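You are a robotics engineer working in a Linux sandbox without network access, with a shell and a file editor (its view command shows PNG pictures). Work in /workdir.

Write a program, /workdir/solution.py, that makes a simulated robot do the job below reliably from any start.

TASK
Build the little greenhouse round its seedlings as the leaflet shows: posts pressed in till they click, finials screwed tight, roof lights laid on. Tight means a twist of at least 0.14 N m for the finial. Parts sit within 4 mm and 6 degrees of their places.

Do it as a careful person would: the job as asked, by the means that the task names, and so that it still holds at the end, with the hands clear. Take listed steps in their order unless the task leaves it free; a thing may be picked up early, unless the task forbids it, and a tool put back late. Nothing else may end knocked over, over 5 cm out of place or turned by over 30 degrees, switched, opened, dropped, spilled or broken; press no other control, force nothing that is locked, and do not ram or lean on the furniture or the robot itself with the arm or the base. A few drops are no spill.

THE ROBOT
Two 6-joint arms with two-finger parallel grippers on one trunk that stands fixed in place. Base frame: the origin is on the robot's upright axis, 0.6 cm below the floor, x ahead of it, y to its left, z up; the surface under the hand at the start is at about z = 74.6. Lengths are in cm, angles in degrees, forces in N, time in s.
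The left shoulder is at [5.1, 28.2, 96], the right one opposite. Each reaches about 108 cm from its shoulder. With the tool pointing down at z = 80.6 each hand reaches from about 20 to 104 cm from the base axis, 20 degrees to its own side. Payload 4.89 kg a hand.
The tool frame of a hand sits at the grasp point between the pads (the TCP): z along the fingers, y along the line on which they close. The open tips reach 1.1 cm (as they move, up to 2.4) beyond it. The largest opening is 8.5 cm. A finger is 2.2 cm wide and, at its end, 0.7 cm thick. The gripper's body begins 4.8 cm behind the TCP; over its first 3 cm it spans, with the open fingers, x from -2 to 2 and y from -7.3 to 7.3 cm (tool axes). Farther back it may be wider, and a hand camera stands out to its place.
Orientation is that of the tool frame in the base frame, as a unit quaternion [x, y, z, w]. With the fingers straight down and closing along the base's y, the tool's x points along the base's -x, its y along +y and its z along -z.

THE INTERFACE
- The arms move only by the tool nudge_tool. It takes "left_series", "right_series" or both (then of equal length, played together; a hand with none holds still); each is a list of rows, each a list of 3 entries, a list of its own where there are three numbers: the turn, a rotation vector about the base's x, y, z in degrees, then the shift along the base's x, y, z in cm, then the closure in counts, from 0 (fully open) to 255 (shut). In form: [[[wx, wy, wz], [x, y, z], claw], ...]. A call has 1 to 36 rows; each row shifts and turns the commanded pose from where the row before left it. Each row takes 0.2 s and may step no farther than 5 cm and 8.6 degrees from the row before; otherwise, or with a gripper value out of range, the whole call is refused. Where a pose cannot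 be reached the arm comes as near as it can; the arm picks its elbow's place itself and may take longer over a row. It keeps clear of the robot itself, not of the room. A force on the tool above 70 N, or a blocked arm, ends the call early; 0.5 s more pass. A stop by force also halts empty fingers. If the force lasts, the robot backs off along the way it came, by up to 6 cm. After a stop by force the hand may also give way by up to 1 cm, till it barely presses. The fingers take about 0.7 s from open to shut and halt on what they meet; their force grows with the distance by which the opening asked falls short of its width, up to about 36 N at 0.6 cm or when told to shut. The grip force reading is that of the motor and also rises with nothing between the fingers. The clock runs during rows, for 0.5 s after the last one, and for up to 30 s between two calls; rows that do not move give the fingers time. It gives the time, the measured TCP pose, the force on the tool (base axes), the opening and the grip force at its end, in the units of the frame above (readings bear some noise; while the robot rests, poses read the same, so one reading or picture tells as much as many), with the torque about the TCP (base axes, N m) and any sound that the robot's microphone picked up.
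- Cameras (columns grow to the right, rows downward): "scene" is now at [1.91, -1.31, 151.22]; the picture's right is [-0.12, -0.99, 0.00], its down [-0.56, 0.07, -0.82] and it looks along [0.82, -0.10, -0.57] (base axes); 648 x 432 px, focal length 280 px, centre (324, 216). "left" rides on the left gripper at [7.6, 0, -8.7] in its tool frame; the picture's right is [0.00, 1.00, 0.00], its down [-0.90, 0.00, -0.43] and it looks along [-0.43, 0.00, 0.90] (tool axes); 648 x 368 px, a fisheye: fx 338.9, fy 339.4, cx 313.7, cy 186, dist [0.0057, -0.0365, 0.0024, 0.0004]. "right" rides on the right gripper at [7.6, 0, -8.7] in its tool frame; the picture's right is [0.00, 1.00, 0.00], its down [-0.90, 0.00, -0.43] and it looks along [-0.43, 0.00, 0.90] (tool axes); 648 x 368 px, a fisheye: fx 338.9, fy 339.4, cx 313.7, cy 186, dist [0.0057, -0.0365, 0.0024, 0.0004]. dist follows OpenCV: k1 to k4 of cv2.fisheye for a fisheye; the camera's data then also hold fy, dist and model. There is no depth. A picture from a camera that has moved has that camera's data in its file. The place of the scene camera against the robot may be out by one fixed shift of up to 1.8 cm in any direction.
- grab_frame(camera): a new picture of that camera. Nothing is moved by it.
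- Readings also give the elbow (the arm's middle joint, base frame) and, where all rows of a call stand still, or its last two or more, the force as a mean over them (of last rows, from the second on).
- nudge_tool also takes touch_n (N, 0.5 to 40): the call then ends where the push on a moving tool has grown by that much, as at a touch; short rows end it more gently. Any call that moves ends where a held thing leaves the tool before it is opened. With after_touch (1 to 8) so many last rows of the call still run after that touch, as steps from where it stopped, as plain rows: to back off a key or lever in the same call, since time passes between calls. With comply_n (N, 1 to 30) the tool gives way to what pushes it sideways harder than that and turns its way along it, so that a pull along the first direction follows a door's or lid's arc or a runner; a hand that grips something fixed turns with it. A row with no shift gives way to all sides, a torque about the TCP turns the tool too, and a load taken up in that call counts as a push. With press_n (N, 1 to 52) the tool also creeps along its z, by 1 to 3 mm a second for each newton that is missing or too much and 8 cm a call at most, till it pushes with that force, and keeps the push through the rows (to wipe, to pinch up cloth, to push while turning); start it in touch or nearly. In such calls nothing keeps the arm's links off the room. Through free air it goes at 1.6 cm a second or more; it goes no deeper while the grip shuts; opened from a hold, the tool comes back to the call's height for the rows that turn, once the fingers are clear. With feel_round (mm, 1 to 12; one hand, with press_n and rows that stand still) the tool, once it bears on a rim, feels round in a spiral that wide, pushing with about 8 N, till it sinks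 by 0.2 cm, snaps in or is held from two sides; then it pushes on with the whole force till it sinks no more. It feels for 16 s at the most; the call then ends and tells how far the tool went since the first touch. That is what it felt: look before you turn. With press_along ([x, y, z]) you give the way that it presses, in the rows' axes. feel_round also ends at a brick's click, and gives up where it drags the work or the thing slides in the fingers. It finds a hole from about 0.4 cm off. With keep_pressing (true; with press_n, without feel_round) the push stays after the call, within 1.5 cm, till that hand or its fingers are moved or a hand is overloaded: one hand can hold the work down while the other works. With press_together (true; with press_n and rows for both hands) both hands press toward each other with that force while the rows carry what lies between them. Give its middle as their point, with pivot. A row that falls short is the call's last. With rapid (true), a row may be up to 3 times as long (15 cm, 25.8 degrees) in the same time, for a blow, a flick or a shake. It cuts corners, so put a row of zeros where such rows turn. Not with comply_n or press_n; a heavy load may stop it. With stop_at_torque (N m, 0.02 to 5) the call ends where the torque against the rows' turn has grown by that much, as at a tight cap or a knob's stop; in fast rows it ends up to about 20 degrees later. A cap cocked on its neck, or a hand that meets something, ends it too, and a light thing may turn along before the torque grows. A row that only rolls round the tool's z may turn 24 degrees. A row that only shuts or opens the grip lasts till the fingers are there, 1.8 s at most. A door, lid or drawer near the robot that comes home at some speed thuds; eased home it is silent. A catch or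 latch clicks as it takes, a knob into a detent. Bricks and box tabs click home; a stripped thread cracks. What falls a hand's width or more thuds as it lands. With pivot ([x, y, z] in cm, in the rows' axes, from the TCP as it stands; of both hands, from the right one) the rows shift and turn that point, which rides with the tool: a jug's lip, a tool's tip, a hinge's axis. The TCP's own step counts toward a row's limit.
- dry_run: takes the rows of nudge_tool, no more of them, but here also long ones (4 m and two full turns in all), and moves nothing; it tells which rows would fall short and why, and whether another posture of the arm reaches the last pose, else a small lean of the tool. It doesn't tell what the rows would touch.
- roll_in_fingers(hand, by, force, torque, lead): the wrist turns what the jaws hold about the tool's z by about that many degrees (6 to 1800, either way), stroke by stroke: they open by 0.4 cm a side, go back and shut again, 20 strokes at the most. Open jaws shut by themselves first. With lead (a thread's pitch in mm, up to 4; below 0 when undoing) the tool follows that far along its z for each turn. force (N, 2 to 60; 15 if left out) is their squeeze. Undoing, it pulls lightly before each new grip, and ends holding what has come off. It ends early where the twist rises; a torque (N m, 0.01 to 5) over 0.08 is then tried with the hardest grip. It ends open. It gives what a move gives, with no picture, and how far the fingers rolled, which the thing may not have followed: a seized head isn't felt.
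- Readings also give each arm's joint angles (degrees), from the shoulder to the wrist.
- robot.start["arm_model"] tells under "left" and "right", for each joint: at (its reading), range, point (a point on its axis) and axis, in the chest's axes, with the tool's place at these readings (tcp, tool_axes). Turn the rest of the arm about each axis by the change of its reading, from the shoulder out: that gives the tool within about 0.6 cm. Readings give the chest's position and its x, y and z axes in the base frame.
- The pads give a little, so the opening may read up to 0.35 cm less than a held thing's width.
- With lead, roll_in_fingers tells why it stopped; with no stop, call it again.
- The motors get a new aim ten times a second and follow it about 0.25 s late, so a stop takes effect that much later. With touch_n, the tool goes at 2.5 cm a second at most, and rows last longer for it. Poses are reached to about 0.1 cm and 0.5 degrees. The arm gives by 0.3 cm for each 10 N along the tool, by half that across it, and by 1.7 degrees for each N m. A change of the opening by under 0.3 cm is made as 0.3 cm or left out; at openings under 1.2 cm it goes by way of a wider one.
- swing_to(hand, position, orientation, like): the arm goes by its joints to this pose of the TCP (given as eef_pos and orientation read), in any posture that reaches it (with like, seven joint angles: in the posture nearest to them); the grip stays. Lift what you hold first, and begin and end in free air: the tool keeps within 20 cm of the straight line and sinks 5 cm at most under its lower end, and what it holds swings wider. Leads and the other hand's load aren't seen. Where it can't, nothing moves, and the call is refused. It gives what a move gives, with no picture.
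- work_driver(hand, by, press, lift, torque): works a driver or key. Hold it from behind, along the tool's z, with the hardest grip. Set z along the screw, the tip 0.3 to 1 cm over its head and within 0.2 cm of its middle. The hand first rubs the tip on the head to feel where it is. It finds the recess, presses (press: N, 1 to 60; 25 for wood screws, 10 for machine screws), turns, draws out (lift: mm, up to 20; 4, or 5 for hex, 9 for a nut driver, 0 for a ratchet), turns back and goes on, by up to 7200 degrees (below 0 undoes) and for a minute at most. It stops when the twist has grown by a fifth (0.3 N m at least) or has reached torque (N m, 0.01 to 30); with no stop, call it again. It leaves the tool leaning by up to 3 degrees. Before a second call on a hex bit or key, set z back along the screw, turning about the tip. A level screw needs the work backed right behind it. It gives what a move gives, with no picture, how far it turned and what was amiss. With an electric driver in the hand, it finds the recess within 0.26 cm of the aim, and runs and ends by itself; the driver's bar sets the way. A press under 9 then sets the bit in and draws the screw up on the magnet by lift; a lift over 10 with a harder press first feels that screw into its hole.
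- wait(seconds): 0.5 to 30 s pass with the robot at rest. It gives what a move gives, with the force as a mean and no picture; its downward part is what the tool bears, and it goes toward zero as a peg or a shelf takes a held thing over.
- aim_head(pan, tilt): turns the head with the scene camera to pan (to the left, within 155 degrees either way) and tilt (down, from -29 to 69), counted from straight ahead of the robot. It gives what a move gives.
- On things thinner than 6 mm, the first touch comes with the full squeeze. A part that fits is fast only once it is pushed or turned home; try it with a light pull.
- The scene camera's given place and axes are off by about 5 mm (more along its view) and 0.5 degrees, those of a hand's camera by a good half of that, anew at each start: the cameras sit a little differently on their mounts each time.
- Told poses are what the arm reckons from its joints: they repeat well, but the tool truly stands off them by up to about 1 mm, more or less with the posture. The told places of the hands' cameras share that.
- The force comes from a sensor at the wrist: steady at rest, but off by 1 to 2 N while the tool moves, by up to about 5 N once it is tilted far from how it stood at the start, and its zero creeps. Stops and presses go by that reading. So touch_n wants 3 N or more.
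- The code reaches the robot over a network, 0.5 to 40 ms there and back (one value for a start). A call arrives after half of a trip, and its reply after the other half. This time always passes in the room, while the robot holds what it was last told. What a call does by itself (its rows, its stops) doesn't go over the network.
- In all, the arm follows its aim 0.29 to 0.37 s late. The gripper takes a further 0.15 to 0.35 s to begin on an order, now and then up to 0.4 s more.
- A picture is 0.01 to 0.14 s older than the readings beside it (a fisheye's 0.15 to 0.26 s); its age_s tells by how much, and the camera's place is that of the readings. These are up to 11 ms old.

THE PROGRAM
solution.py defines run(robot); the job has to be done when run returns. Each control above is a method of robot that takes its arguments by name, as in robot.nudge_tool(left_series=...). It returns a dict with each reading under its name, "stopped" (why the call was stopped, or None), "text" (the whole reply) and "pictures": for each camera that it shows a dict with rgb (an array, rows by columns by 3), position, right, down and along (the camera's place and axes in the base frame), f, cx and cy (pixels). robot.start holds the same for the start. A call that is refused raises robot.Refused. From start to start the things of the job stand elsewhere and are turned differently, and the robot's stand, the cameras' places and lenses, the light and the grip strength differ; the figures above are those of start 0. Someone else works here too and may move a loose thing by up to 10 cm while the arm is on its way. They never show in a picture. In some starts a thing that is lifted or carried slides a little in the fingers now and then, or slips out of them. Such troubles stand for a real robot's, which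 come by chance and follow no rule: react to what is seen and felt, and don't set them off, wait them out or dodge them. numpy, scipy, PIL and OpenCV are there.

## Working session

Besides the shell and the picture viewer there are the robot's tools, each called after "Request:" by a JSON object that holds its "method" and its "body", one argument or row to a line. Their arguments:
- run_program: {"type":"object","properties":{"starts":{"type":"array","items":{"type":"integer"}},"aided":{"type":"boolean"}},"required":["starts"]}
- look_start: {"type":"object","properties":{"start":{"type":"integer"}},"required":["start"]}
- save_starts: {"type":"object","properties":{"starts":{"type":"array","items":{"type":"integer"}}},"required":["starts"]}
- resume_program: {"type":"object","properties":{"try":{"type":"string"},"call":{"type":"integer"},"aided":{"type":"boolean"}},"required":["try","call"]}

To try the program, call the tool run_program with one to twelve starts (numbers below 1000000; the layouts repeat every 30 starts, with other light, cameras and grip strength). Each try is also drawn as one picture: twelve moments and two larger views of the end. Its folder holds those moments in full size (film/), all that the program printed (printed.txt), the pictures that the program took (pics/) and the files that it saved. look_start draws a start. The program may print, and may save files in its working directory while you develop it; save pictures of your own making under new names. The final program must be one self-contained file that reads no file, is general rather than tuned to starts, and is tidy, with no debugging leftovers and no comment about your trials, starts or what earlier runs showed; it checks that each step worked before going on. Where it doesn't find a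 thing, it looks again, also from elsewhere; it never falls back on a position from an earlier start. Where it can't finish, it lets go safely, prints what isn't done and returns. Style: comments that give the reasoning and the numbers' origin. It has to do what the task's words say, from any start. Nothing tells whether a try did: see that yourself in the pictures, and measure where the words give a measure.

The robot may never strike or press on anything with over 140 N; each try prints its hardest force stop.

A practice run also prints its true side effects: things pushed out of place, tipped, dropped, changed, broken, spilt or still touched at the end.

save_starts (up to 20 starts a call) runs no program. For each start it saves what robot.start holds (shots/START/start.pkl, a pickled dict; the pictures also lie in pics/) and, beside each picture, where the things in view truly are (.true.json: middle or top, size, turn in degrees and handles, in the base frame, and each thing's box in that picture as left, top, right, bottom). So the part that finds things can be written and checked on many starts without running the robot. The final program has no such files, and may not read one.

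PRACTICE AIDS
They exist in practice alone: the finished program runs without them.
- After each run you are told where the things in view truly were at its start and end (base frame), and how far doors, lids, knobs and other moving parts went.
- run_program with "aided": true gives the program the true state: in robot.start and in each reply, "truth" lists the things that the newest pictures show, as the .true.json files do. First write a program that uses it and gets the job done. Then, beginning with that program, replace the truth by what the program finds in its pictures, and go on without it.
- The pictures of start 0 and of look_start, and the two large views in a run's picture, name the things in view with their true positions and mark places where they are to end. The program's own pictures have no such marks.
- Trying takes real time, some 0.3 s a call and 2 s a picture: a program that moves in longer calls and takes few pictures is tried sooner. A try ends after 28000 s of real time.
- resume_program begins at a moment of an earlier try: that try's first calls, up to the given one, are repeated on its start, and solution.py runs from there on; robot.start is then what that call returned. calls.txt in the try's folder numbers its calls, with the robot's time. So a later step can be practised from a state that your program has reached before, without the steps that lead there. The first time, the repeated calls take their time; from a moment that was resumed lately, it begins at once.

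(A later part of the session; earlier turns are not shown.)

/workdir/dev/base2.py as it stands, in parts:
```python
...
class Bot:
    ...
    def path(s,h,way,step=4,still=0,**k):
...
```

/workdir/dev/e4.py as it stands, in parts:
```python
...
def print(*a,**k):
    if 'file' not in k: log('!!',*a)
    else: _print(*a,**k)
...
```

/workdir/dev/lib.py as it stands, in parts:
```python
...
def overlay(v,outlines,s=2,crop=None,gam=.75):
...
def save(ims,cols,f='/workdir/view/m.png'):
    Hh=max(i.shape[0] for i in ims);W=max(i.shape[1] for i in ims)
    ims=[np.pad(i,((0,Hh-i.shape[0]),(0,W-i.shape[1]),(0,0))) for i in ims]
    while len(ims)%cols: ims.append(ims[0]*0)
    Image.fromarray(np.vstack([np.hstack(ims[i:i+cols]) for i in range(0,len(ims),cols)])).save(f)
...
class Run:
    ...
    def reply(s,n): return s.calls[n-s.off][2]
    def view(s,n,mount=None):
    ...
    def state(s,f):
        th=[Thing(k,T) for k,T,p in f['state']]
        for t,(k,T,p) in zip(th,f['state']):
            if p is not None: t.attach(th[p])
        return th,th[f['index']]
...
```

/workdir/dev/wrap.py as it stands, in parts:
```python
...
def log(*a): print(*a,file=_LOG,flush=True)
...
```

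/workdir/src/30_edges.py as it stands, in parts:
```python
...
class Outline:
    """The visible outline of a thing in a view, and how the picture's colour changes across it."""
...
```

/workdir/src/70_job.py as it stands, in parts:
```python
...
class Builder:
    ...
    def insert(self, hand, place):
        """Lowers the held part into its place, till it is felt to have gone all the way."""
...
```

```bash
cd /workdir && cat dev/build.py dev/sub.py dev/e4.py dev/wrap.py dev/lib.py dev/vm.py dev/seg.sh dev/sum.py; ls runs | tail -20; ls dev
```

```text
import glob,sys
# build.py [main.py [checkpoint]] : final program if no argument
s=''.join(open(f).read() for f in sorted(glob.glob('/workdir/src/*.py')))
if len(sys.argv)>1:
    s+=open('/workdir/dev/wrap.py').read()
    if len(sys.argv)>2: s+='CP='+open(sys.argv[2]).read()+'\n'
    s+=open(sys.argv[1]).read()
open('/workdir/solution.py','w').write(s.rstrip()+'\n'); compile(s,'s','exec')
def sub(f,a,b,n=1):
    f=[x for x in __import__('glob').glob('/workdir/src/'+f+'*')+__import__('glob').glob('/workdir/'+f)][0]
    s=open(f).read(); assert a in s,(f,a); open(f,'w').write(s.replace(a,b,n))
_run=run; _print=print
def print(*a,**k):
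    if 'file' not in k: log('!!',*a)
    else: _print(*a,**k)
_pers=Builder.persist
def _p(self,step,*a):
    checkpoint(self,step.__name__); return _pers(self,step,*a)
Builder.persist=_p
def run(robot):
    _run(Spy(robot))

# ================= development wrapper (not part of the final program)
import pickle as _pk, base64 as _b64, time as _time, zlib as _z
np.set_printoptions(precision=2,suppress=True,linewidth=200)
_LOG=open('log.txt','w')
def log(*a): print(*a,file=_LOG,flush=True)
class Spy:
    def __init__(s,robot,n=0):
        s._r=robot; s.Refused=robot.Refused; s.n=n; s.start=robot.start; s._f=open('calls.pkl','wb')
        if 'left_eef_pos' not in s.start: s.start=s.wait(seconds=.5)
        _pk.dump(('start',{},{k:v for k,v in s.start.items() if k!='pictures'}),s._f)
    def __getattr__(s,name):
        def call(**k):
            r=getattr(s._r,name)(**k); s.n+=1; q=dict(r)
            if name=='grab_frame':
                p=dict(r['pictures'][k['camera']]); p['rgb']=cv2.imencode('.png',p['rgb'])[1]; q['pictures']={k['camera']:p}
                r['pictures'][k['camera']]['n']=s.n; log(s.n,'look',k['camera']); s.truth=r.get('truth')
            else:
                q.pop('pictures',None)
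                h=k.get('hand') or ('left' if 'left_series' in k else 'right'); rows=k.get(h+'_series',[])
                extra=[x.replace("the force on the tool changed by as much as was asked; the commanded pose now lies on the row's line, as far along as the tool got",'TOUCH').replace("the force on the tool changed by as much as was asked; the commanded pose now lies on the row's line, as far along as th",'TOUCH')[:200] for x in r['text'].split('\n') if not x.startswith(('left_','right_','chest','head','time','left joints','right joints'))]
                log(s.n,name[:5],h[0],len(rows),np.sum([a[1] for a in rows],0) if rows else '',rows[-1][2] if rows else '',{a:b for a,b in k.items() if 'series' not in a and a!='hand'} or '','t',r['time'],'p',r[h+'_eef_pos'],'F',r[h+'_force'],'T',r[h+'_wrist_torque'],'w',r[h+'_width'],*extra)
            _pk.dump((name,k,q),s._f); s._f.flush()
            return r
        return call
_vi=View.__init__
def _v(self,picture,hand): _vi(self,picture,hand); self.name=str(picture.get('n'))
View.__init__=_v
_refit=refit; _FITS=open('fits.pkl','wb')
def refit(thing,views,things,spread,about=None):
    state=[(t.kind,t.T,things.index(t.parent) if t.parent in things else None) for t in things]
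    f=_refit(thing,views,things,spread,about)
    if len(views)<=3:
        v=views[0]; log('   fit',v.name,thing.kind,'held' if isinstance(thing.parent,Hand) else '',f.change,'+-',f.doubt,'share %.2f/%.2f of %d'%(f.share,f.weakest,f.count))
        _pk.dump(dict(n=int(v.name),ns=[int(w.name) for w in views],share=f.share,weakest=f.weakest,change=f.change,state=state,index=things.index(thing),spread=spread,about=about,mount=v.hand.mount,hand=v.hand.name,T=v.fingers.T,width=v.hand.width,after=thing.T),_FITS); _FITS.flush()
    return f
def _trace(cls,name):
    fn=getattr(cls,name)
    def w(self,*a,**k):
        log('>>',name,*[x if isinstance(x,str) else x.kind+str(x.T[:3,3]) if isinstance(x,Thing) else '%s|%.0f'%(x[:3,3],yaw_of(x)) if np.shape(x)==(4,4) else '%s tilt %.0f cost %.1f'%(x.arm,np.degrees(np.arccos(-x.grasp[2,2])),x.cost) if isinstance(x,Carry) and x.cost<np.inf else '' for x in a])
        return fn(self,*a,**k)
    setattr(cls,name,w)
for _n in ('survey','find_again','grasp','insert','set_aside','put_down','slide','install','let_go'): _trace(Builder,_n)
def checkpoint(b,name):
    th=b.scene.things; up=lambda t: t.parent.name if isinstance(t.parent,Hand) else th.index(t.parent) if t.parent else None
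    d=dict(n=b.hands['left'].robot.n,things=[(t.kind,t.local.tolist(),up(t)) for t in th],busy=b.busy,hands={n:(h.mount.tolist(),h.closure) for n,h in b.hands.items()})
    open('cp_%d.txt'%d['n'],'w').write(repr(d)); log('## checkpoint',b.hands['left'].robot.n,name)
def restore(robot,d):
    b=Builder(Spy(robot,d['n'])); th=b.scene.things=[Thing(k,np.array(T)) for k,T,p in d['things']]; b.scene.table=th[0]; b.house=th[1]; b.busy=d['busy']
    for t,(k,T,p) in zip(th,d['things']):
        if isinstance(p,str): t.parent=b.hands[p]; b.hands[p].load=t
        elif p: t.parent=th[p]
    for n,(m,c) in d['hands'].items(): b.hands[n].mount=np.array(m); b.hands[n].closure=c
    return b
import glob,pickle,json,os,sys,time
for _f in sorted(glob.glob('/workdir/src/*.py')): exec(compile(open(_f).read(),_f,'exec'))
from PIL import Image
np.set_printoptions(precision=3,suppress=True,linewidth=200)
class H:
    def __init__(s,name,mount=None): s.name=name; s.mount=np.eye(4) if mount is None else mount
def load(f,hands):
    d=pickle.load(open(f,'rb')); h=hands[d['hand']]; l=d['last']; n=d['hand']
    h.T=pose(l[n+'_eef_pos'],Rotation.from_quat(l[n+'_orientation']).as_rotvec(degrees=True)); h.width=l[n+'_width']
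    v=View(d['pic'],h); v.d=d; v.name=f.split('/')[-1][:-4]; return v
def hands0(): return {'left':H('left',np.load('/workdir/dev/mL0.npy')),'right':H('right',np.load('/workdir/dev/mR0.npy'))}
def hands(): return {'left':H('left'),'right':H('right')}
def overlay(v,outlines,s=2,crop=None,gam=.75):
    im=(255*(v.rgb/255.)**gam).astype(np.uint8)
    os_=[o for o in outlines if o.view is v and len(o.points)]
    if crop and os_:
        P=np.vstack([o.pixels for o in os_]); c=(P.min(0)+P.max(0))/2; W,Hh=crop
        s=min(8,W/(np.ptp(P[:,0])+24),Hh/(np.ptp(P[:,1])+24)); off=np.array([W/2,Hh/2])-c*s
    elif crop: W,Hh=crop; s=W/648; off=np.zeros(2)
    else: W,Hh=int(648*s),int(368*s); off=np.zeros(2)
    im=cv2.warpAffine(im,np.array([[s,0,off[0]],[0,s,off[1]]]),(W,Hh),flags=cv2.INTER_CUBIC)
    for o in os_:
        d=o.offsets(); w=(o.strength*np.exp(-.5*((o.places-d[:,None])/.8)**2)).max(1)
        for p,k in zip(v.project(apply(o.thing.T,o.points))*s+off,w):
            cv2.circle(im,(int(p[0]*16),int(p[1]*16)),20,(0,255,255) if k>.15 else (255,0,255),-1,cv2.LINE_AA,4)
    cv2.putText(im,getattr(v,'name',''),(3,14),0,.5,(255,255,0),1)
    return im
def save(ims,cols,f='/workdir/view/m.png'):
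    Hh=max(i.shape[0] for i in ims);W=max(i.shape[1] for i in ims)
    ims=[np.pad(i,((0,Hh-i.shape[0]),(0,W-i.shape[1]),(0,0))) for i in ims]
    while len(ims)%cols: ims.append(ims[0]*0)
    Image.fromarray(np.vstack([np.hstack(ims[i:i+cols]) for i in range(0,len(ims),cols)])).save(f)
def truths(s):
    seen={}
    for f in glob.glob(f'/workdir/shots/{s}/pics/*.true.json'):
        for t in json.load(open(f))['things']: seen[(t['name'],tuple(np.round(t['centre'])))]=t
    for f in glob.glob(f'/workdir/runs/007_start{s}/S*.pkl'):
        for t in pickle.load(open(f,'rb'))['truth'] or []: seen[(t['name'],tuple(np.round(t['centre'])))]=t
    return list(seen.values())
from scipy.spatial import cKDTree
def shape_mode():
    """outline points follow a rebuilt shape"""
    def offsets(self):
        if not len(self.points): return np.zeros(0)
        P=self.thing.shape.edges[:,:3]; d,i=cKDTree(P).query(self.points)
        Q=np.where((d<.03)[:,None],P[i],self.points)
        return dot(self.view.project(apply(self.thing.T,Q))-self.pixels,self.across)
    Outline.offsets=offsets
def flat(z): return Thing('table',upright(0,0,z),shape=Shape(box('table',(40,130),100,(-2,-.5))))
def wire(v,ths,crop=(660,400),gam=.75):
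    im=(255*(v.rgb/255.)**gam).astype(np.uint8); L=[]
    for t in ths:
        e=t.shape.edges; s=e[:,:3]-apply(inv(t.T),v.T[:3,3]); e=e[(dot(s,e[:,6:9])<0)|(dot(s,e[:,9:12])<0)]
        L.append(v.project(apply(t.T,e[:,:3])))
    P=np.vstack(L); P=P[v.shows(P)]; c=(P.min(0)+P.max(0))/2; W,Hh=crop
    s=min(10,W/(np.ptp(P[:,0])+24),Hh/(np.ptp(P[:,1])+24)); off=np.array([W/2,Hh/2])-c*s
    im=cv2.warpAffine(im,np.array([[s,0,off[0]],[0,s,off[1]]]),(W,Hh),flags=cv2.INTER_CUBIC)
    for p in P*s+off: cv2.circle(im,(int(p[0]*16),int(p[1]*16)),16,(0,255,255),-1,cv2.LINE_AA,4)
    cv2.putText(im,getattr(v,'name',''),(3,14),0,.5,(255,255,0),1)
    return im
def ortho(v,T,xr,yr,res):
    X,Y=np.meshgrid(np.arange(xr[0],xr[1],res),np.arange(yr[1],yr[0],-res))
    uv=v.project(apply(T,np.stack([X,Y,0*X],-1))).astype(np.float32)
    from vis0 import grid
    return grid(cv2.remap(v.rgb,uv,None,cv2.INTER_CUBIC),xr,yr,res)
NAME={'greenhouse plinth':'plinth','potted seedling':'pot','corner post':'post','ridge beam':'beam'}
def true_things(s):
    tr=truths(s); Z=[t for t in tr if 'plinth' in t['name']][0]['centre'][2]-1.2; things=[]
    for t in tr:
        k=NAME.get(t['name'],t['name'])
        if k in SHAPES: things.append(Thing(k,upright(*t['centre'][:2],Z+{'post':1.7,'long pane':.6,'short pane':.6}.get(k,0),t['yaw']+(90 if k=='gable' else 0))))
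    return Z,things
def rays_of(v,uv):
    m=(np.asarray(uv,float)-v.centre)/v.focal; d=np.hypot(m[...,0],m[...,1])+1e-9; th=d.copy()
    for _ in range(8): th=d/np.polyval(v.lens,th*th)
    return np.concatenate([m*(np.sin(th)/d)[...,None],np.cos(th)[...,None]],-1)@v.T[:3,:3].T
def stream(f):
    out=[]
    with open(f,'rb') as h:
        while True:
            try: out.append(pickle.load(h))
            except EOFError: return out
class Run:
    def __init__(s,name):
        s.dir=sorted(glob.glob(f'/workdir/runs/{name}*'))[0] if not os.path.isdir(f'/workdir/runs/{name}') else f'/workdir/runs/{name}'
        s.calls=stream(s.dir+'/calls.pkl'); s.fits=stream(s.dir+'/fits.pkl')
        first=[int(l.split()[0]) for l in open(s.dir+'/log.txt') if l[0].isdigit()][0]; s.off=first-1
    def reply(s,n): return s.calls[n-s.off][2]
    def view(s,n,mount=None):
        name,k,q=s.calls[n-s.off]; p=dict(q['pictures'][k['camera']]); p['rgb']=cv2.imdecode(p['rgb'],1); c=k['camera']
        m=n
        while c+'_eef_pos' not in s.reply(m): m-=1
        l=s.reply(m)
        if mount is None:
            f=[f for f in s.fits if f['hand']==c]; mount=min(f,key=lambda f:abs(f['n']-n))['mount'] if f else np.eye(4)
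        h=H(c,mount); h.T=pose(l[c+'_eef_pos'],Rotation.from_quat(l[c+'_orientation']).as_rotvec(degrees=True)); h.width=l[c+'_width']
        v=View(p,h); v.name=str(n); return v
    def state(s,f):
        th=[Thing(k,T) for k,T,p in f['state']]
        for t,(k,T,p) in zip(th,f['state']):
            if p is not None: t.attach(th[p])
        return th,th[f['index']]
def scene_of(f):
    d=eval(open(f).read()); sc=Scene(); th=sc.things=[Thing(k,np.array(T)) for k,T,p in d['things']]; sc.table=th[0]
    for t,(k,T,p) in zip(th,d['things']):
        if p and not isinstance(p,str): t.parent=th[p]
    return sc
def plan_view(sc,name='',extra=(),s=6):
    im=np.full((72*s,120*s,3),255,np.uint8); Ti=inv(sc.table.T)
    px=lambda P:(np.stack([118-apply(Ti,P)[...,1],66-apply(Ti,P)[...,0]],-1)*s).astype(np.int32)
    for t in sc.things[1:]:
        c={'plinth':(160,60,40),'pot':(230,120,60),'finial':(200,170,0),'roof light':(120,120,120)}.get(t.kind,(0,0,255) if 'pane' in t.kind else (0,140,60))
        cv2.polylines(im,[cv2.convexHull(px(apply(t.T,t.shape.corners)))],True,c,1,cv2.LINE_AA)
    for t in extra: cv2.polylines(im,[cv2.convexHull(px(apply(t.T,t.shape.corners)))],True,(255,0,255),1,cv2.LINE_AA)
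    cv2.polylines(im,[px(apply(sc.table.T,np.array([(0,120,0),(0,0,0),(66,0,0)])))],False,(0,0,0),1)
    for side in (1,-1):
        a=np.linspace(-1.3,1.3,60); cv2.polylines(im,[px(arm_base(side)+90*np.stack([np.cos(a),np.sin(a),0*a],-1))],False,(200,200,200),1)
    cv2.putText(im,str(name),(3,14),0,.5,(0,0,0),1); return im
# vm.py run:n run:n ... overlays from several runs
import sys; sys.path.insert(0,'/workdir/dev')
from lib import *
ims=[]; R={}
for a in sys.argv[1:]:
    name,n,*z=a.split(':'); n=int(n); r=R[name]=R.get(name) or Run(name)
    v=r.view(n); os_=[]; fs=[f for f in r.fits if n in f['ns']]
    if z and z[0]!='z': fs=[f for f in fs if f['state'][f['index']][0].startswith(z[0])]
    if fs:
        th,_=r.state(fs[-1])
        for i in {f['index'] for f in fs}: th[i].T=max([f for f in fs if f['index']==i],key=lambda f:f['share'])['after']
        for i in {f['index'] for f in fs}: os_+=[Outline(v,t,th,4) for t in family(th[i],th) if t is th[i] or t.kind!='pot']
    ims.append(overlay(v,os_,1.15,(500,400) if z else None))
save(ims,min(3 if z else 2,len(ims)))
#!/bin/bash
awk -v a=$2 -v b=$3 '/^[0-9]/{n=$1} n>=a && n<=b' /workdir/runs/$1/log.txt | grep -av '^[0-9]* look' | sed -e 's/+- \[[^]]*\]//' -e "s/{'touch_n': \([0-9]*\)}/tn\1/" -e 's/stopped in row \([0-9]*\) ([a-z]* hand): /r\1 /' -e 's/  */ /g' -e 's/\[ /[/g' -e 's/, / /g' -e 's/ T \[[^]]*\]//' -e 's/ t [0-9.]* p/ p/' -e 's/nudge //' -e 's/share //' | cut -c1-${4:-150}
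# sum.py RUNPREFIX: troubles, screwing, gauge stats
import sys,glob,re,collections,numpy as np
G=collections.defaultdict(list); Hh=collections.defaultdict(list)
for d in sorted(glob.glob(f'/workdir/runs/{sys.argv[1]}*'),key=lambda d:int(d.split('start')[-1])):
    L=open(d+'/log.txt').read().split('\n'); n=0; out=[]; kind=None; last=None; deg=0; fr=[]; insp=collections.Counter()
    for l in L:
        if l[:1].isdigit(): n=int(l.split()[0])
        if l.startswith('>> install'): kind=re.match(r'>> install ([a-z ]*) \[',l)[1]; deg=0; k=0
        if l.startswith('gauge'): G[kind].append((float(l.split()[-1]),d.split('start')[-1],n))
        if l.startswith('height'): last=float(l.split()[1])
        if l.startswith('>> let_go') and last is not None: Hh[kind].append(last); last=None
        if l.startswith('inspect'):
            k+=1
            if k>1: out.append(f'{n}:relook {kind}')
        if 'feel_round' in l: out.append(f'{n}:feel_round {kind} {last:.2f}')
        if 'thud' in l or 'crack' in l: out.append(f'{n}:'+l[l.index('heard'):][:20])
        m=re.search(r'fingers rolled: (-?[\d.]+)',l)
        if m:
            deg+=float(m[1])
            if 'stopped' in l: out.append('%d%s'%(deg,'T' if 'asked for' in l else l[l.index('stopped'):]))
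        if l.startswith('!!'): out.append(f'{n}:'+l[3:].replace('; trying again','').replace('The greenhouse is built.','BUILT').replace('the ','')[:110])
    print(d.split('start')[-1],' | '.join(out))
for k in Hh:
    g=np.array([a[0] for a in G[k]] or [0]); h=np.array(Hh[k])
    print('%-10s gauge %.2f..%.2f..%.2f final %.2f..%.2f..%.2f'%(k,g.min(),np.median(g),g.max(),h.min(),np.median(h),h.max()),[('%.2f'%a,b,c) for a,b,c in G[k] if abs(a)>.3])
015_start14
015_start15
015_start18
015_start19
015_start3
015_start5
015_start6
015_start9
016_start0
016_start12
016_start13
016_start14
016_start15
016_start16
016_start18
016_start19
016_start3
016_start5
016_start6
016_start9
base0.py
base1.py
base2.py
build.py
crop.py
e1.py
e2.py
e3.py
e4.py
e5.py
held.py
kin0.py
lg.sh
lib.py
m1.py
m2.py
m3.py
m4.py
mL0.npy
mR0.npy
mont.py
s0.py
scenes.pkl
seg.sh
sub.py
sum.py
t1.py
t10.py
t11.py
t12.py
t13.py
t14.py
t15.py
t2.py
t3.py
t4.py
t5.py
t6.py
t7.py
t8.py
t9.py
truth.py
vf.py
vis0.py
vm.py
vz.py
wrap.py
```

```bash
cd /workdir && python dev/sum.py 016; ls runs/016_start13 | grep -v cp_; ls runs/016_start13/film
```

```text
0 55:pot is not where it was | 163:relook pot | 165:relook pot | 361:long pane does not go in | 2133T | 569:feel_round finial 0.87 | 2163T | 621:BUILT
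3 115:relook pot | 117:relook pot | 182:feel_round post 0.93 | 2134T | 2162T | 542:BUILT
5 68:pot is not where it was | 115:relook pot | 354:feel_round gable 0.67 | 2143T | 2168T | 514:BUILT
6 117:pot is not where it was | 394:feel_round gable 0.98 | 418:feel_round gable 0.76 | 468:feel_round finial 0.87 | 2128T | 2157T | 560:BUILT
9 2136T | 2166T | 526:BUILT
12 420:feel_round gable 0.82 | 448:feel_round gable 0.79 | 2178T | 2164T | 577:BUILT
13 372:short pane has slipped out | 383:short pane is not where it was | 409:short pane is not where it was | 433:a short pane is not seen | 461:short pane has moved | 470:fingers have missed short pane; giving up | 470:Not finished, since fingers have missed short pane. Still to be fitted: 1 x short pane, 2 x gable, 1 x beam, 2
14 103:relook pot | 105:relook pot | 160:post has slid in fingers | 384:feel_round gable 0.68 | 2136T | 2166T | 531:BUILT
15 90:relook pot | 152:relook pot | 234:feel_round post 1.07 | 423:feel_round gable 0.74 | 2177T | 2151T | 548:BUILT
16 2156T | 2159T | 472:fingers meet something above roof light | 485:fingers meet something above roof light | 498:fingers meet something above roof light | 553:BUILT
18 94:relook pot | 115:relook pot | 2142T | 486:feel_round finial 0.83 | 2172T | 537:BUILT
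19 120:relook pot | 391:short pane has slipped out | 414:plinth is not where it was | 429:short pane is not where it was | 481:feel_round gable 0.72 | 509:feel_round gable 0.79 | 2172T | 2137T | 637:BUILT
pot        gauge 0.00..0.00..0.00 final -0.21..-0.00..0.21 []
post       gauge -0.28..-0.13..0.07 final -0.17..0.12..0.30 []
long pane  gauge -0.13..0.06..0.39 final -0.21..-0.02..9.47 [('0.39', '0', 315)]
short pane gauge -0.17..0.01..0.45 final -0.19..-0.04..0.06 [('0.45', '16', 301)]
gable      gauge -0.09..0.10..0.54 final -0.29..-0.03..0.28 [('0.54', '0', 487), ('0.40', '5', 375), ('0.36', '16', 384)]
beam       gauge -0.11..-0.05..0.11 final 0.00..0.07..0.13 []
finial     gauge -0.26..-0.09..0.17 final 0.56..0.68..0.74 []
roof light gauge 0.00..0.00..0.00 final -0.24..-0.02..0.21 []
calls.pkl
calls.txt
film
film.png
fits.pkl
log.txt
pics
printed.txt
solution.py
00_0s.png
01_26s.png
02_93s.png
03_117s.png
04_148s.png
05_207s.png
06_257s.png
07_359s.png
08_448s.png
09_554s.png
10_765s.png
11_823s.png
```

```bash
cd /workdir && grep -an "slipped" runs/016_start*/log.txt runs/015*/log.txt runs/014*/log.txt| cut -c1-150
```

```text
runs/016_start13/log.txt:706:!! the short pane has slipped out; trying again
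runs/016_start19/log.txt:732:!! the short pane has slipped out; trying again
runs/014_start16/log.txt:1014:!! the roof light has slipped out; trying again
```

```bash
cd /workdir && dev/seg.sh 016_start13 362 384 190; echo; dev/seg.sh 016_start19 384 420 190
```

```text
362 l 8 [4.52 -15.93 -3.05] 0 p [86.53 5.0 105.54] F [-0.5 -0.3 -1.2] w 8.52
 fit 359 pane rack [-0.66 -0.26 0. 0. 0. 0.58] 0.94/0.93 of 419
 fit 359 gable [-0.04 0.02 0. 0. 0. -0. ] 0.79/0.78 of 355
## checkpoint 363 w
>> install short pane [9.8 0. 2.4]|90
>> grasp short pane[91.06 12.66 75.26] left tilt 0 cost 2.1
364 l 12 [3.94 9.87 -12.84] 201 p [90.48 14.91 92.72] F [0.5 -1.1 -1.0] w 1.76
 fit 365 short pane [-0.17 0.26 0. 0.79 -0.1 0.02] 0.83/0.18 of 133
366 l 3 [0.05 0.17 -3.52] 201 p [90.56 15.07 89.2] F [0.0 -1.0 -0.8] w 1.76
 fit 367 short pane [-0.02 0.03 0. 0.17 0.02 -0.16] 1.00/1.00 of 126
368 l 2 [-0.02 0.03 -0. ] 201 p [90.56 15.07 89.19] F [0.4 -0.8 -0.7] w 1.76
369 l 12 [-0.02 0.03 -4.49] 201 tn4 p [90.5 15.04 84.78] F [0.1 -0.7 -0.3] w 1.76
370 l 1 [0. 0. 0.] 255 p [90.5 15.08 84.75] F [0.2 -0.5 0.1] w 0.4
371 l 4 [0. 0. 4.5] 255 p [90.48 15.07 89.26] F [-0.1 -0.5 -1.7] w 0.4
>> insert [9.8 0. 2.4]|-90
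372 l 16 [-20.44 -25.91 10.17] 255 p [85.89 12.37 101.22] F [0.1 -0.9 -0.7] w 0.0 r6 the held thing left the tool; the commanded pose is now the measured one
!! the short pane has slipped out; trying again
373 wait r 0 {'seconds': 0.5} p [37.9 -31.97 106.01] F [0.7 0.4 1.3] w 8.52
>> let_go 
374 l 1 [0. 0. 0.] 225 p [85.88 12.37 101.24] F [-0.4 -0.8 -1.1] w 1.0
375 l 5 [-0.75 0.28 4.5 ] 225 p [85.11 12.63 105.73] F [0.2 -0.8 -0.8] w 1.0
>> find_again short pane[86.46 10.15 74.55]
376 l 13 [-4.47 -2.48 2.52] 0 p [80.64 10.15 108.21] F [0.6 -0.7 -1.3] w 8.52
378 l 6 [-6.04 8. 0.42] 0 p [74.63 18.2 108.65] F [0.1 -0.6 0.5] w 8.52
380 l 9 [7.24 -16.05 -1.92] 0 p [81.82 2.06 106.68] F [0.1 -0.2 -1.3] w 8.52
 fit 377 short pane [0.13 -0.45 0. 0. 0. -0.41] 0.15/0.05 of 400
 fit 377 short pane [0.45 -1.21 0. 0. 0. 5.71] 0.30/0.04 of 388
 fit 377 short pane [0.11 0.19 0. 0. 0. -0.35] 0.33/0.28 of 183
 fit 377 short pane [0.83 -0.08 0. 0. 0. -1.16] 0.15/0.09 of 259
 fit 377 short pane [0.41 -0.32 0. 0. 0. -0.11] 0.26/0.21 of 395
 fit 377 short pane [0.08 0.02 0. 0. 0. -0.69] 0.02/0.01 of 364
 fit 377 short pane [-0.06 0.79 0. 0. 0. 1. ] 0.11/0.04 of 366
 fit 377 gable [-0.27 0.03 0. 0. 0. 0.43] 0.62/0.55 of 273
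 fit 377 gable [-0.29 0.03 0. 0. 0. 0.47] 0.63/0.52 of 272
 fit 377 gable [0.06 0.06 0. 0. 0. -0.14] 0.76/0.68 of 457
 fit 377 gable [0.06 0.06 0. 0. 0. -0.15] 0.75/0.67 of 457
>> install short pane [9.8 0. 2.4]|90
>> grasp short pane[72.25 16.88 74.55] left tilt 0 cost 0.5
382 l 11 [-11.23 16.33 -14.67] 201 p [70.64 18.39 92.1] F [0.7 -0.5 -1.0] w 1.8
 fit 383 short pane [-0. -0.21 0. 0. 0. -1.41] 0.06/0.06 of 141
 fit 383 short pane [-0.61 -0.98 0. 0. 0. 5.7 ] 0.48/0.56 of 109
!! the short pane is not where it was; trying again
>> find_again short pane[72.25 16.88 74.55]
384 l 8 [-1.25 -1.51 16.53] 0 p [69.41 16.92 108.65] F [0.2 -1.3 -1.7] w 8.52

384 l 13 [-1.75 7.49 -6.76] 201 p [83.14 31.03 91.8] F [0.1 -0.4 -0.5] w 1.85
 fit 385 short pane [0.13 0.02 0. 0.45 0.25 0.27] 0.82/0.18 of 136
386 l 3 [-0.14 -0.24 -3.5 ] 201 p [82.97 30.8 88.28] F [-0.1 -1.5 -0.5] w 1.85
 fit 387 short pane [-0.11 0.01 0. 0. 0.01 0.06] 0.96/0.97 of 132
388 l 2 [0.01 0.1 0.02] 201 p [82.97 30.89 88.31] F [-0.1 -1.3 -0.4] w 1.85
389 l 12 [0.01 0.01 -4.51] 201 tn4 p [82.94 30.87 83.73] F [0.0 -0.8 0.0] w 1.85
390 l 1 [0. 0. 0.] 255 p [82.95 30.87 83.72] F [0.2 -0.5 0.0] w 0.4
391 l 4 [0. 0. 4.5] 255 p [82.96 30.85 88.24] F [0.0 -0.6 -0.8] w 0.0 r4 the held thing left the tool; the commanded pose is now the measured one
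!! the short pane has slipped out; trying again
392 wait r 0 {'seconds': 0.5} p [37.97 -31.87 105.98] F [0.6 -0.5 0.5] w 8.53
>> let_go 
393 l 1 [0. 0. 0.] 225 p [82.96 30.85 88.21] F [0.2 -0.5 -0.9] w 1.01
394 l 4 [0. 0. 4.5] 225 p [82.95 30.87 92.74] F [0.7 -0.5 -0.7] w 1.01
>> find_again short pane[83.52 28.73 74.34]
395 l 13 [-2.29 -2.14 15.05] 0 p [80.64 28.76 107.73] F [-0.1 -0.5 0.2] w 8.53
397 l 7 [-8.98 7.97 0.06] 0 p [71.62 36.72 107.8] F [0.2 -0.5 0.0] w 8.53
399 l 9 [13.08 -15.99 -0.39] 0 p [84.76 20.72 107.31] F [-0.7 -0.6 -0.8] w 8.53
 fit 396 short pane [-0.7 -0.15 -0.24 -3.91 0.38 -0.33] 0.93/0.89 of 485
 fit 396 gable [-0.02 0.01 0. 0. 0. 0.21] 0.84/0.83 of 315
 fit 396 finial [0.01 -0.03 0. 0. 0. 0. ] 0.79/0.79 of 165
 fit 396 finial [0.06 0.01 0. 0. 0. -0.01] 0.84/0.84 of 165
>> install short pane [-9.8 0. 2.4]|90
>> grasp short pane[83.84 28.09 74.11] left tilt 0 cost 0.5
401 l 13 [-2.09 9.44 -15.78] 201 p [82.69 30.13 91.56] F [0.1 -1.5 -0.7] w 1.81
 fit 402 short pane [-0. 0.07 0. 0. 0. -0.18] 0.81/0.34 of 131
403 l 3 [-0.08 0.01 -3.54] 201 p [82.56 30.23 87.98] F [-0.8 -0.9 -0.5] w 1.81
 fit 404 short pane [-0.04 -0.02 0. 0. 0. 0.15] 0.99/0.99 of 125
405 l 2 [0.08 -0.12 0.04] 201 p [82.67 30.1 88.11] F [-0.7 -1.1 -0.9] w 1.81
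406 l 12 [-0.03 0.01 -4.59] 201 tn4 p [82.69 30.04 83.54] F [-0.6 -0.7 -0.5] w 1.81
407 l 1 [-0.05 0.07 -0.02] 201 p [82.54 30.13 83.5] F [-0.2 -0.8 -1.3] w 1.81
408 l 1 [0.1 -0.02 0.02] 201 p [82.62 30.15 83.5] F [-0.1 -0.4 -0.5] w 1.81
409 l 1 [0. 0. 0.] 255 p [82.73 30.13 83.51] F [-0.6 -0.7 0.0] w 0.4
410 l 4 [0. 0. 4.5] 255 p [82.67 30.15 87.99] F [-1.0 -0.8 -2.7] w 0.4
>> insert [-9.8 0. 2.4]|90
411 l 17 [-13.95 -34.52 10.49] 255 p [68.65 -4.47 98.48] F [-0.1 -1.0 -3.1] w 0.4
 fit 412 short pane held [-0.01 0.01 0.04 -0.41 0.86 0.09] 0.90/0.87 of 97
 fit 412 plinth [-0.02 0.2 -0. 0. 0. -0.71] 0.39/0.29 of 543
 fit 412 plinth [-0.01 0.22 -0.02 0. 0. -0.85] 0.40/0.27 of 544
413 l 5 [0. 0. 12.] 255 p [68.7 -4.43 110.47] F [-1.1 -0.6 -2.6] w 0.4
 fit 414 plinth [-0.04 0.09 0. 0. 0. 0.24] 0.36/0.33 of 548
 fit 414 plinth [-0.06 0.09 0.07 0. 0. 0.24] 0.37/0.25 of 550
!! the plinth is not where it was; trying again
415 wait r 0 {'seconds': 0.5} p [37.98 -31.87 105.98] F [1.1 -0.3 0.6] w 8.53
>> put_down [83.8 28.04 74.1 ]|104 pane rack[90.13 30.27 73.72]
416 l 16 [13.91 34.54 -24.02] 255 p [82.65 30.09 86.44] F [-0.6 -0.7 -2.9] w 0.4
417 l 1 [-0.03 0.02 -0.48] 255 p [82.64 30.18 85.95] F [-0.3 -1.0 -2.5] w 0.4
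418 l 4 [-0.02 -0.07 -1.99] 255 tn4 p [82.62 30.06 83.97] F [-0.5 -0.7 -2.3] w 0.4
419 l 7 [0. 0.05 -1.01] 255 tn4 p [82.61 30.07 83.72] F [-1.4 -0.8 -0.9] w 0.4 r5 TOUCH
>> let_go pane rack[90.13 30.27 73.72]
420 l 1 [0. 0. 0.] 213 p [82.61 30.06 83.61] F [0.0 -0.9 -0.9] w 1.41
```

View /workdir/runs/016_start13/film.png

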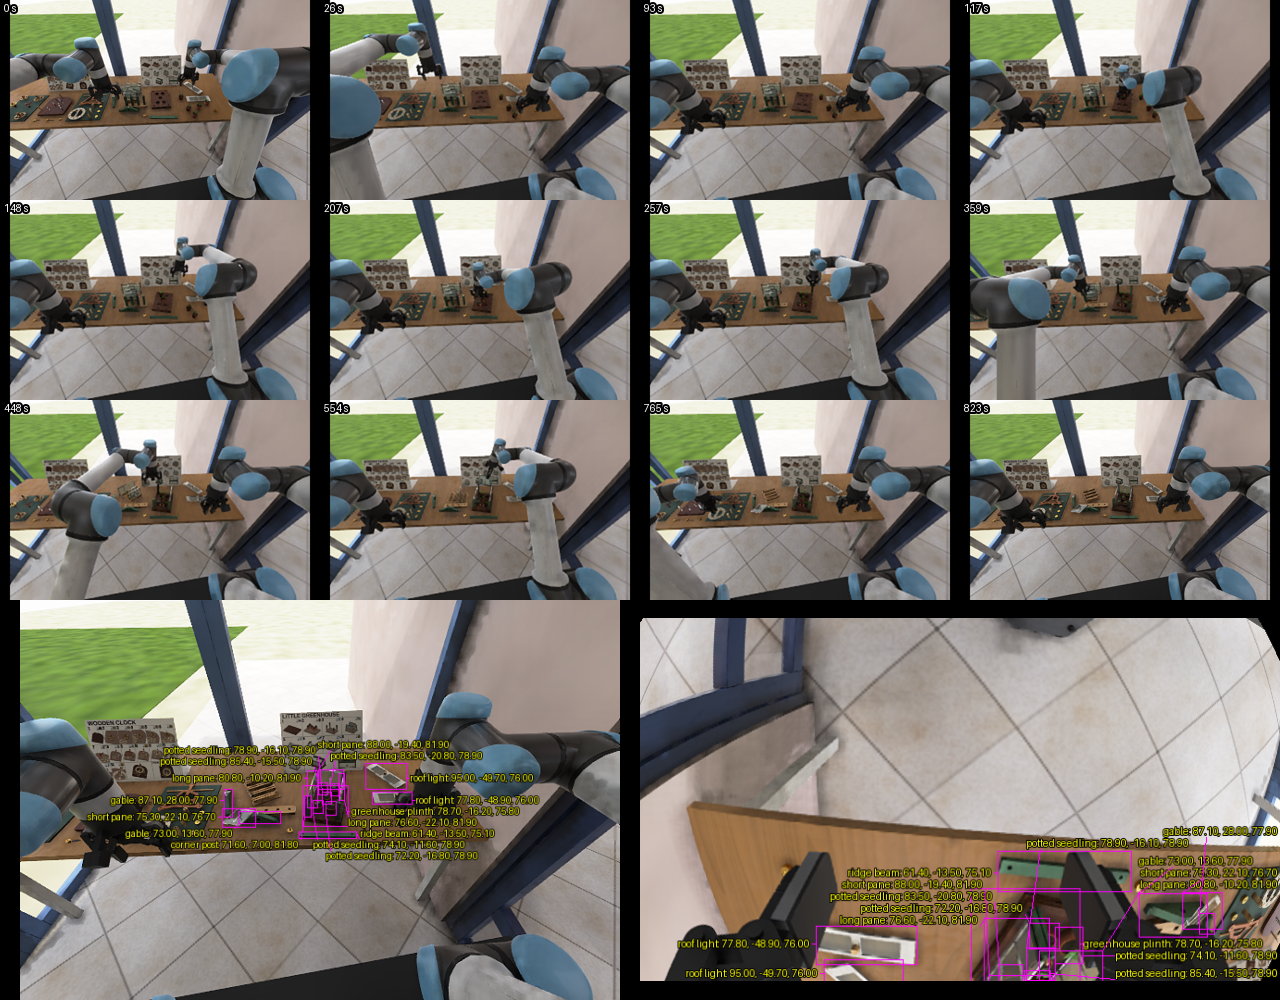

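```bash
cd /workdir && grep -ah "fit.*post held" runs/016_start14/log.txt | sed -e 's/+- \[[^]]*\]//' | cut -c1-120; python - <<'E'
import glob,re,collections,numpy as np
S=collections.defaultdict(list)
for d in sorted(glob.glob('/workdir/runs/016*')):
    best={}
    for l in open(d+'/log.txt'):
        m=re.match(r'\s+fit (\d+) ([a-z ]+) held .*share ([\d.]+)',l)
        if m: best[(m[1],m[2])]=max(best.get((m[1],m[2]),0),float(m[3]))
    for (n,k),s in best.items(): S[k].append((s,d.split('start')[-1],n))
for k,v in S.items():
    v.sort(); print(k,len(v),np.percentile([a[0] for a in v],[10,50]).round(2),v[:6])
E
python - <<'E'
import sys; sys.path.insert(0,'/workdir/dev')
from lib import *
r=Run('016_start13')
for t in r.reply(377)['truth']: print(t)
E
```

```text
   fit 156 post held [ 0.04 -0.02  0.06 -0.08  0.11  0.01]  share 0.47/0.29 of 97
   fit 156 post held [-0.11 -0.01 -0.1  -0.12  2.25  0.01]  share 0.40/0.34 of 101
   fit 156 post held [-0.04 -0.02 -0.06 -0.05  1.65  0.01]  share 0.37/0.31 of 101
   fit 156 post held [ 0.   -0.02 -0.01 -0.05  0.88  0.01]  share 0.37/0.32 of 98
   fit 156 post held [ 0.3  -0.03 -0.3   0.01  6.23  0.05]  share 0.60/0.39 of 104
   fit 160 post held [ 0.01 -0.02  0.   -0.11  0.17 -0.  ]  share 0.27/0.09 of 100
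   fit 160 post held [ 0.05 -0.02 -0.01 -0.23  5.29 -0.09]  share 0.45/0.38 of 106
   fit 178 post held [ 0.02 -0.04 -0.02  0.08  0.33 -0.01]  share 0.56/0.45 of 99
   fit 178 post held [ 0.07 -0.04  0.04  0.1  -0.28 -0.  ]  share 0.49/0.46 of 99
   fit 178 post held [ 0.1  -0.02  0.08 -0.01 -1.17  0.  ]  share 0.43/0.34 of 96
   fit 178 post held [ 0.07 -0.03  0.03  0.02 -0.74  0.01]  share 0.33/0.24 of 97
   fit 178 post held [ 0.27 -0.05 -0.22  0.3   1.36 -0.06]  share 0.54/0.40 of 98
   fit 182 post held [-0.01  0.02 -0.    0.03  1.2  -0.01]  share 0.42/0.41 of 94
   fit 182 post held [-0.3   0.01 -0.01  0.04 -0.74 -0.04]  share 0.60/0.47 of 94
   fit 201 post held [ 0.05 -0.01 -0.   -0.01  0.72 -0.01]  share 0.67/0.53 of 87
   fit 201 post held [ 0.16 -0.01  0.22 -0.01  1.05 -0.01]  share 0.66/0.53 of 87
   fit 201 post held [ 0.11 -0.01  0.06 -0.02 -0.29 -0.  ]  share 0.52/0.25 of 84
   fit 201 post held [ 0.15 -0.02  0.06  0.04 -0.74  0.  ]  share 0.43/0.22 of 74
   fit 201 post held [ 0.2  -0.01 -0.17 -0.01  1.34 -0.14]  share 0.65/0.49 of 89
   fit 205 post held [-0.14 -0.   -0.    0.01 -0.46 -0.  ]  share 0.73/0.64 of 86
   fit 205 post held [-0.14 -0.   -0.02  0.01 -0.49 -0.01]  share 0.72/0.62 of 86
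   fit 222 post held [-0.05  0.01  0.07  0.22  2.01 -0.01]  share 0.64/0.64 of 93
   fit 222 post held [-0.05  0.01  0.03  0.23  0.95 -0.  ]  share 0.48/0.19 of 91
   fit 222 post held [-0.01  0.01  0.03  0.21  0.4  -0.  ]  share 0.47/0.17 of 87
   fit 222 post held [-0.02  0.01  0.02  0.2  -0.1  -0.  ]  share 0.44/0.13 of 85
   fit 222 post held [-0.14  0.01  0.17  0.43  2.13  0.02]  share 0.65/0.62 of 93
   fit 226 post held [-0.12 -0.02 -0.   -0.01 -0.18  0.01]  share 0.72/0.61 of 97
   fit 226 post held [-0.14 -0.02 -0.   -0.   -0.28  0.07]  share 0.70/0.59 of 97
   fit 244 post held [ 0.   -0.03  0.03  0.06  1.15  0.  ]  share 0.69/0.58 of 92
   fit 244 post held [ 0.13 -0.03  0.25  0.04  1.45  0.  ]  share 0.67/0.58 of 92
   fit 244 post held [ 0.05 -0.03  0.07  0.05 -0.13  0.01]  share 0.44/0.18 of 88
   fit 244 post held [ 0.06 -0.03  0.07  0.04 -0.79  0.01]  share 0.40/0.14 of 86
   fit 244 post held [ 0.02 -0.04  0.02  0.12  1.25  0.03]  share 0.63/0.54 of 92
   fit 248 post held [-0.04 -0.   -0.    0.01 -0.42  0.01]  share 0.78/0.63 of 95
pot 120 [0.66 0.74] [(0.59, '13', '92'), (0.61, '5', '35'), (0.63, '5', '57'), (0.64, '6', '84'), (0.65, '15', '119'), (0.65, '3', '149')]
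post 98 [0.62 0.73] [(0.45, '14', '160'), (0.53, '9', '136'), (0.56, '13', '152'), (0.56, '14', '178'), (0.58, '13', '196'), (0.6, '12', '194')]
long pane 58 [0.9  0.97] [(0.87, '19', '293'), (0.88, '3', '297'), (0.89, '0', '379'), (0.9, '12', '301'), (0.9, '19', '308'), (0.9, '19', '312')]
short pane 49 [0.9  0.97] [(0.75, '3', '354'), (0.82, '3', '350'), (0.86, '15', '339'), (0.88, '3', '322'), (0.89, '3', '326'), (0.9, '19', '412')]
gable 44 [0.71 0.78] [(0.68, '9', '348'), (0.69, '0', '489'), (0.7, '14', '379'), (0.71, '0', '467'), (0.71, '16', '386'), (0.71, '18', '408')]
beam 22 [0.82 0.89] [(0.73, '5', '394'), (0.8, '14', '427'), (0.82, '12', '466'), (0.82, '18', '427'), (0.83, '15', '439'), (0.84, '0', '513')]
finial 44 [0.78 0.89] [(0.68, '12', '492'), (0.68, '15', '460'), (0.7, '12', '496'), (0.75, '15', '464'), (0.78, '14', '454'), (0.79, '3', '449')]
roof light 44 [0.58 0.71] [(0.48, '16', '516'), (0.53, '14', '521'), (0.54, '16', '514'), (0.56, '0', '613'), (0.58, '3', '530'), (0.58, '3', '532')]
{'name': 'greenhouse plinth', 'centre': [78.7, -16.2, 75.8], 'size': [23.6, 16.6, 2.4], 'yaw': -19.0, 'tilt': 0, 'foot_top_z': [74.6, 77.0]}
{'name': 'potted seedling', 'centre': [85.4, -15.5, 78.9], 'size': [4.3, 4.3, 6.2], 'yaw': 136.0, 'tilt': 0, 'foot_top_z': [75.8, 82.0]}
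{'name': 'potted seedling', 'centre': [74.1, -11.6, 78.9], 'size': [4.3, 4.3, 6.2], 'yaw': -57.0, 'tilt': 0, 'foot_top_z': [75.8, 82.0]}
{'name': 'potted seedling', 'centre': [72.2, -16.8, 78.9], 'size': [4.3, 4.3, 6.2], 'yaw': 46.0, 'tilt': 0, 'foot_top_z': [75.8, 82.0]}
{'name': 'potted seedling', 'centre': [83.5, -20.8, 78.9], 'size': [4.3, 4.3, 6.2], 'yaw': -50.0, 'tilt': 0, 'foot_top_z': [75.8, 82.0]}
{'name': 'potted seedling', 'centre': [78.9, -16.1, 78.9], 'size': [4.3, 4.3, 6.2], 'yaw': 157.0, 'tilt': 0, 'foot_top_z': [75.8, 82.0]}
{'name': 'long pane', 'centre': [80.8, -10.2, 81.9], 'size': [18.5, 0.4, 9.8], 'yaw': -19.0, 'tilt': 0, 'foot_top_z': [77.0, 86.8]}
{'name': 'short pane', 'centre': [75.3, 22.1, 76.7], 'size': [11.5, 0.4, 9.8], 'yaw': -128.0, 'tilt': 90, 'foot_top_z': [74.6, 78.9]}
{'name': 'long pane', 'centre': [76.6, -22.1, 81.9], 'size': [18.5, 0.4, 9.8], 'yaw': -19.0, 'tilt': 0, 'foot_top_z': [77.0, 86.8]}
{'name': 'short pane', 'centre': [88.0, -19.4, 81.9], 'size': [11.5, 0.4, 9.8], 'yaw': 71.0, 'tilt': 0, 'foot_top_z': [77.0, 86.8]}
{'name': 'gable', 'centre': [73.0, 13.6, 77.9], 'size': [1.8, 17.2, 6.6], 'yaw': 171.0, 'tilt': 0, 'foot_top_z': [74.6, 81.1]}
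{'name': 'roof light', 'centre': [77.8, -48.9, 76.0], 'size': [21.4, 7.0, 2.8], 'yaw': 83.0, 'tilt': 0, 'foot_top_z': [74.6, 77.4]}
{'name': 'gable', 'centre': [87.1, 28.0, 77.9], 'size': [1.8, 17.2, 6.6], 'yaw': 94.0, 'tilt': 0, 'foot_top_z': [74.6, 81.2]}
{'name': 'roof light', 'centre': [95.0, -49.7, 76.0], 'size': [21.4, 7.0, 2.8], 'yaw': 27.0, 'tilt': 0, 'foot_top_z': [74.6, 77.4]}
{'name': 'ridge beam', 'centre': [61.4, -13.5, 75.1], 'size': [22.4, 2.4, 1.0], 'yaw': -100.0, 'tilt': 0, 'foot_top_z': [74.6, 75.6]}
{'name': 'corner post', 'centre': [71.6, -7.0, 81.8], 'size': [1.8, 1.8, 12.0], 'yaw': -109.0, 'tilt': 0, 'foot_top_z': [75.8, 87.8]}
```

```bash
cd /workdir && cat > dev/t16.py <<'E'
import sys; sys.path.insert(0,'/workdir/dev')
from lib import *
# raw zoom of held parts with the prior outline:  t16.py run:n ...
ims=[]; R={}
for a in sys.argv[1:]:
    name,n=a.split(':'); n=int(n); r=R[name]=R.get(name) or Run(name)
    v=r.view(n); f=[f for f in r.fits if n in f['ns']][0]; th,p=r.state(f); p.T=f['after']
    o=Outline(v,p,th,4); ims.append(overlay(v,[o],1,(420,480),gam=.6))
save(ims,min(4,len(ims)))
E
python dev/t16.py 016_start14:156 016_start14:160 016_start9:136 016_start13:152 016_start14:248 016_start0:467 016_start9:348 016_start14:379
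```

```text
(no output)
```

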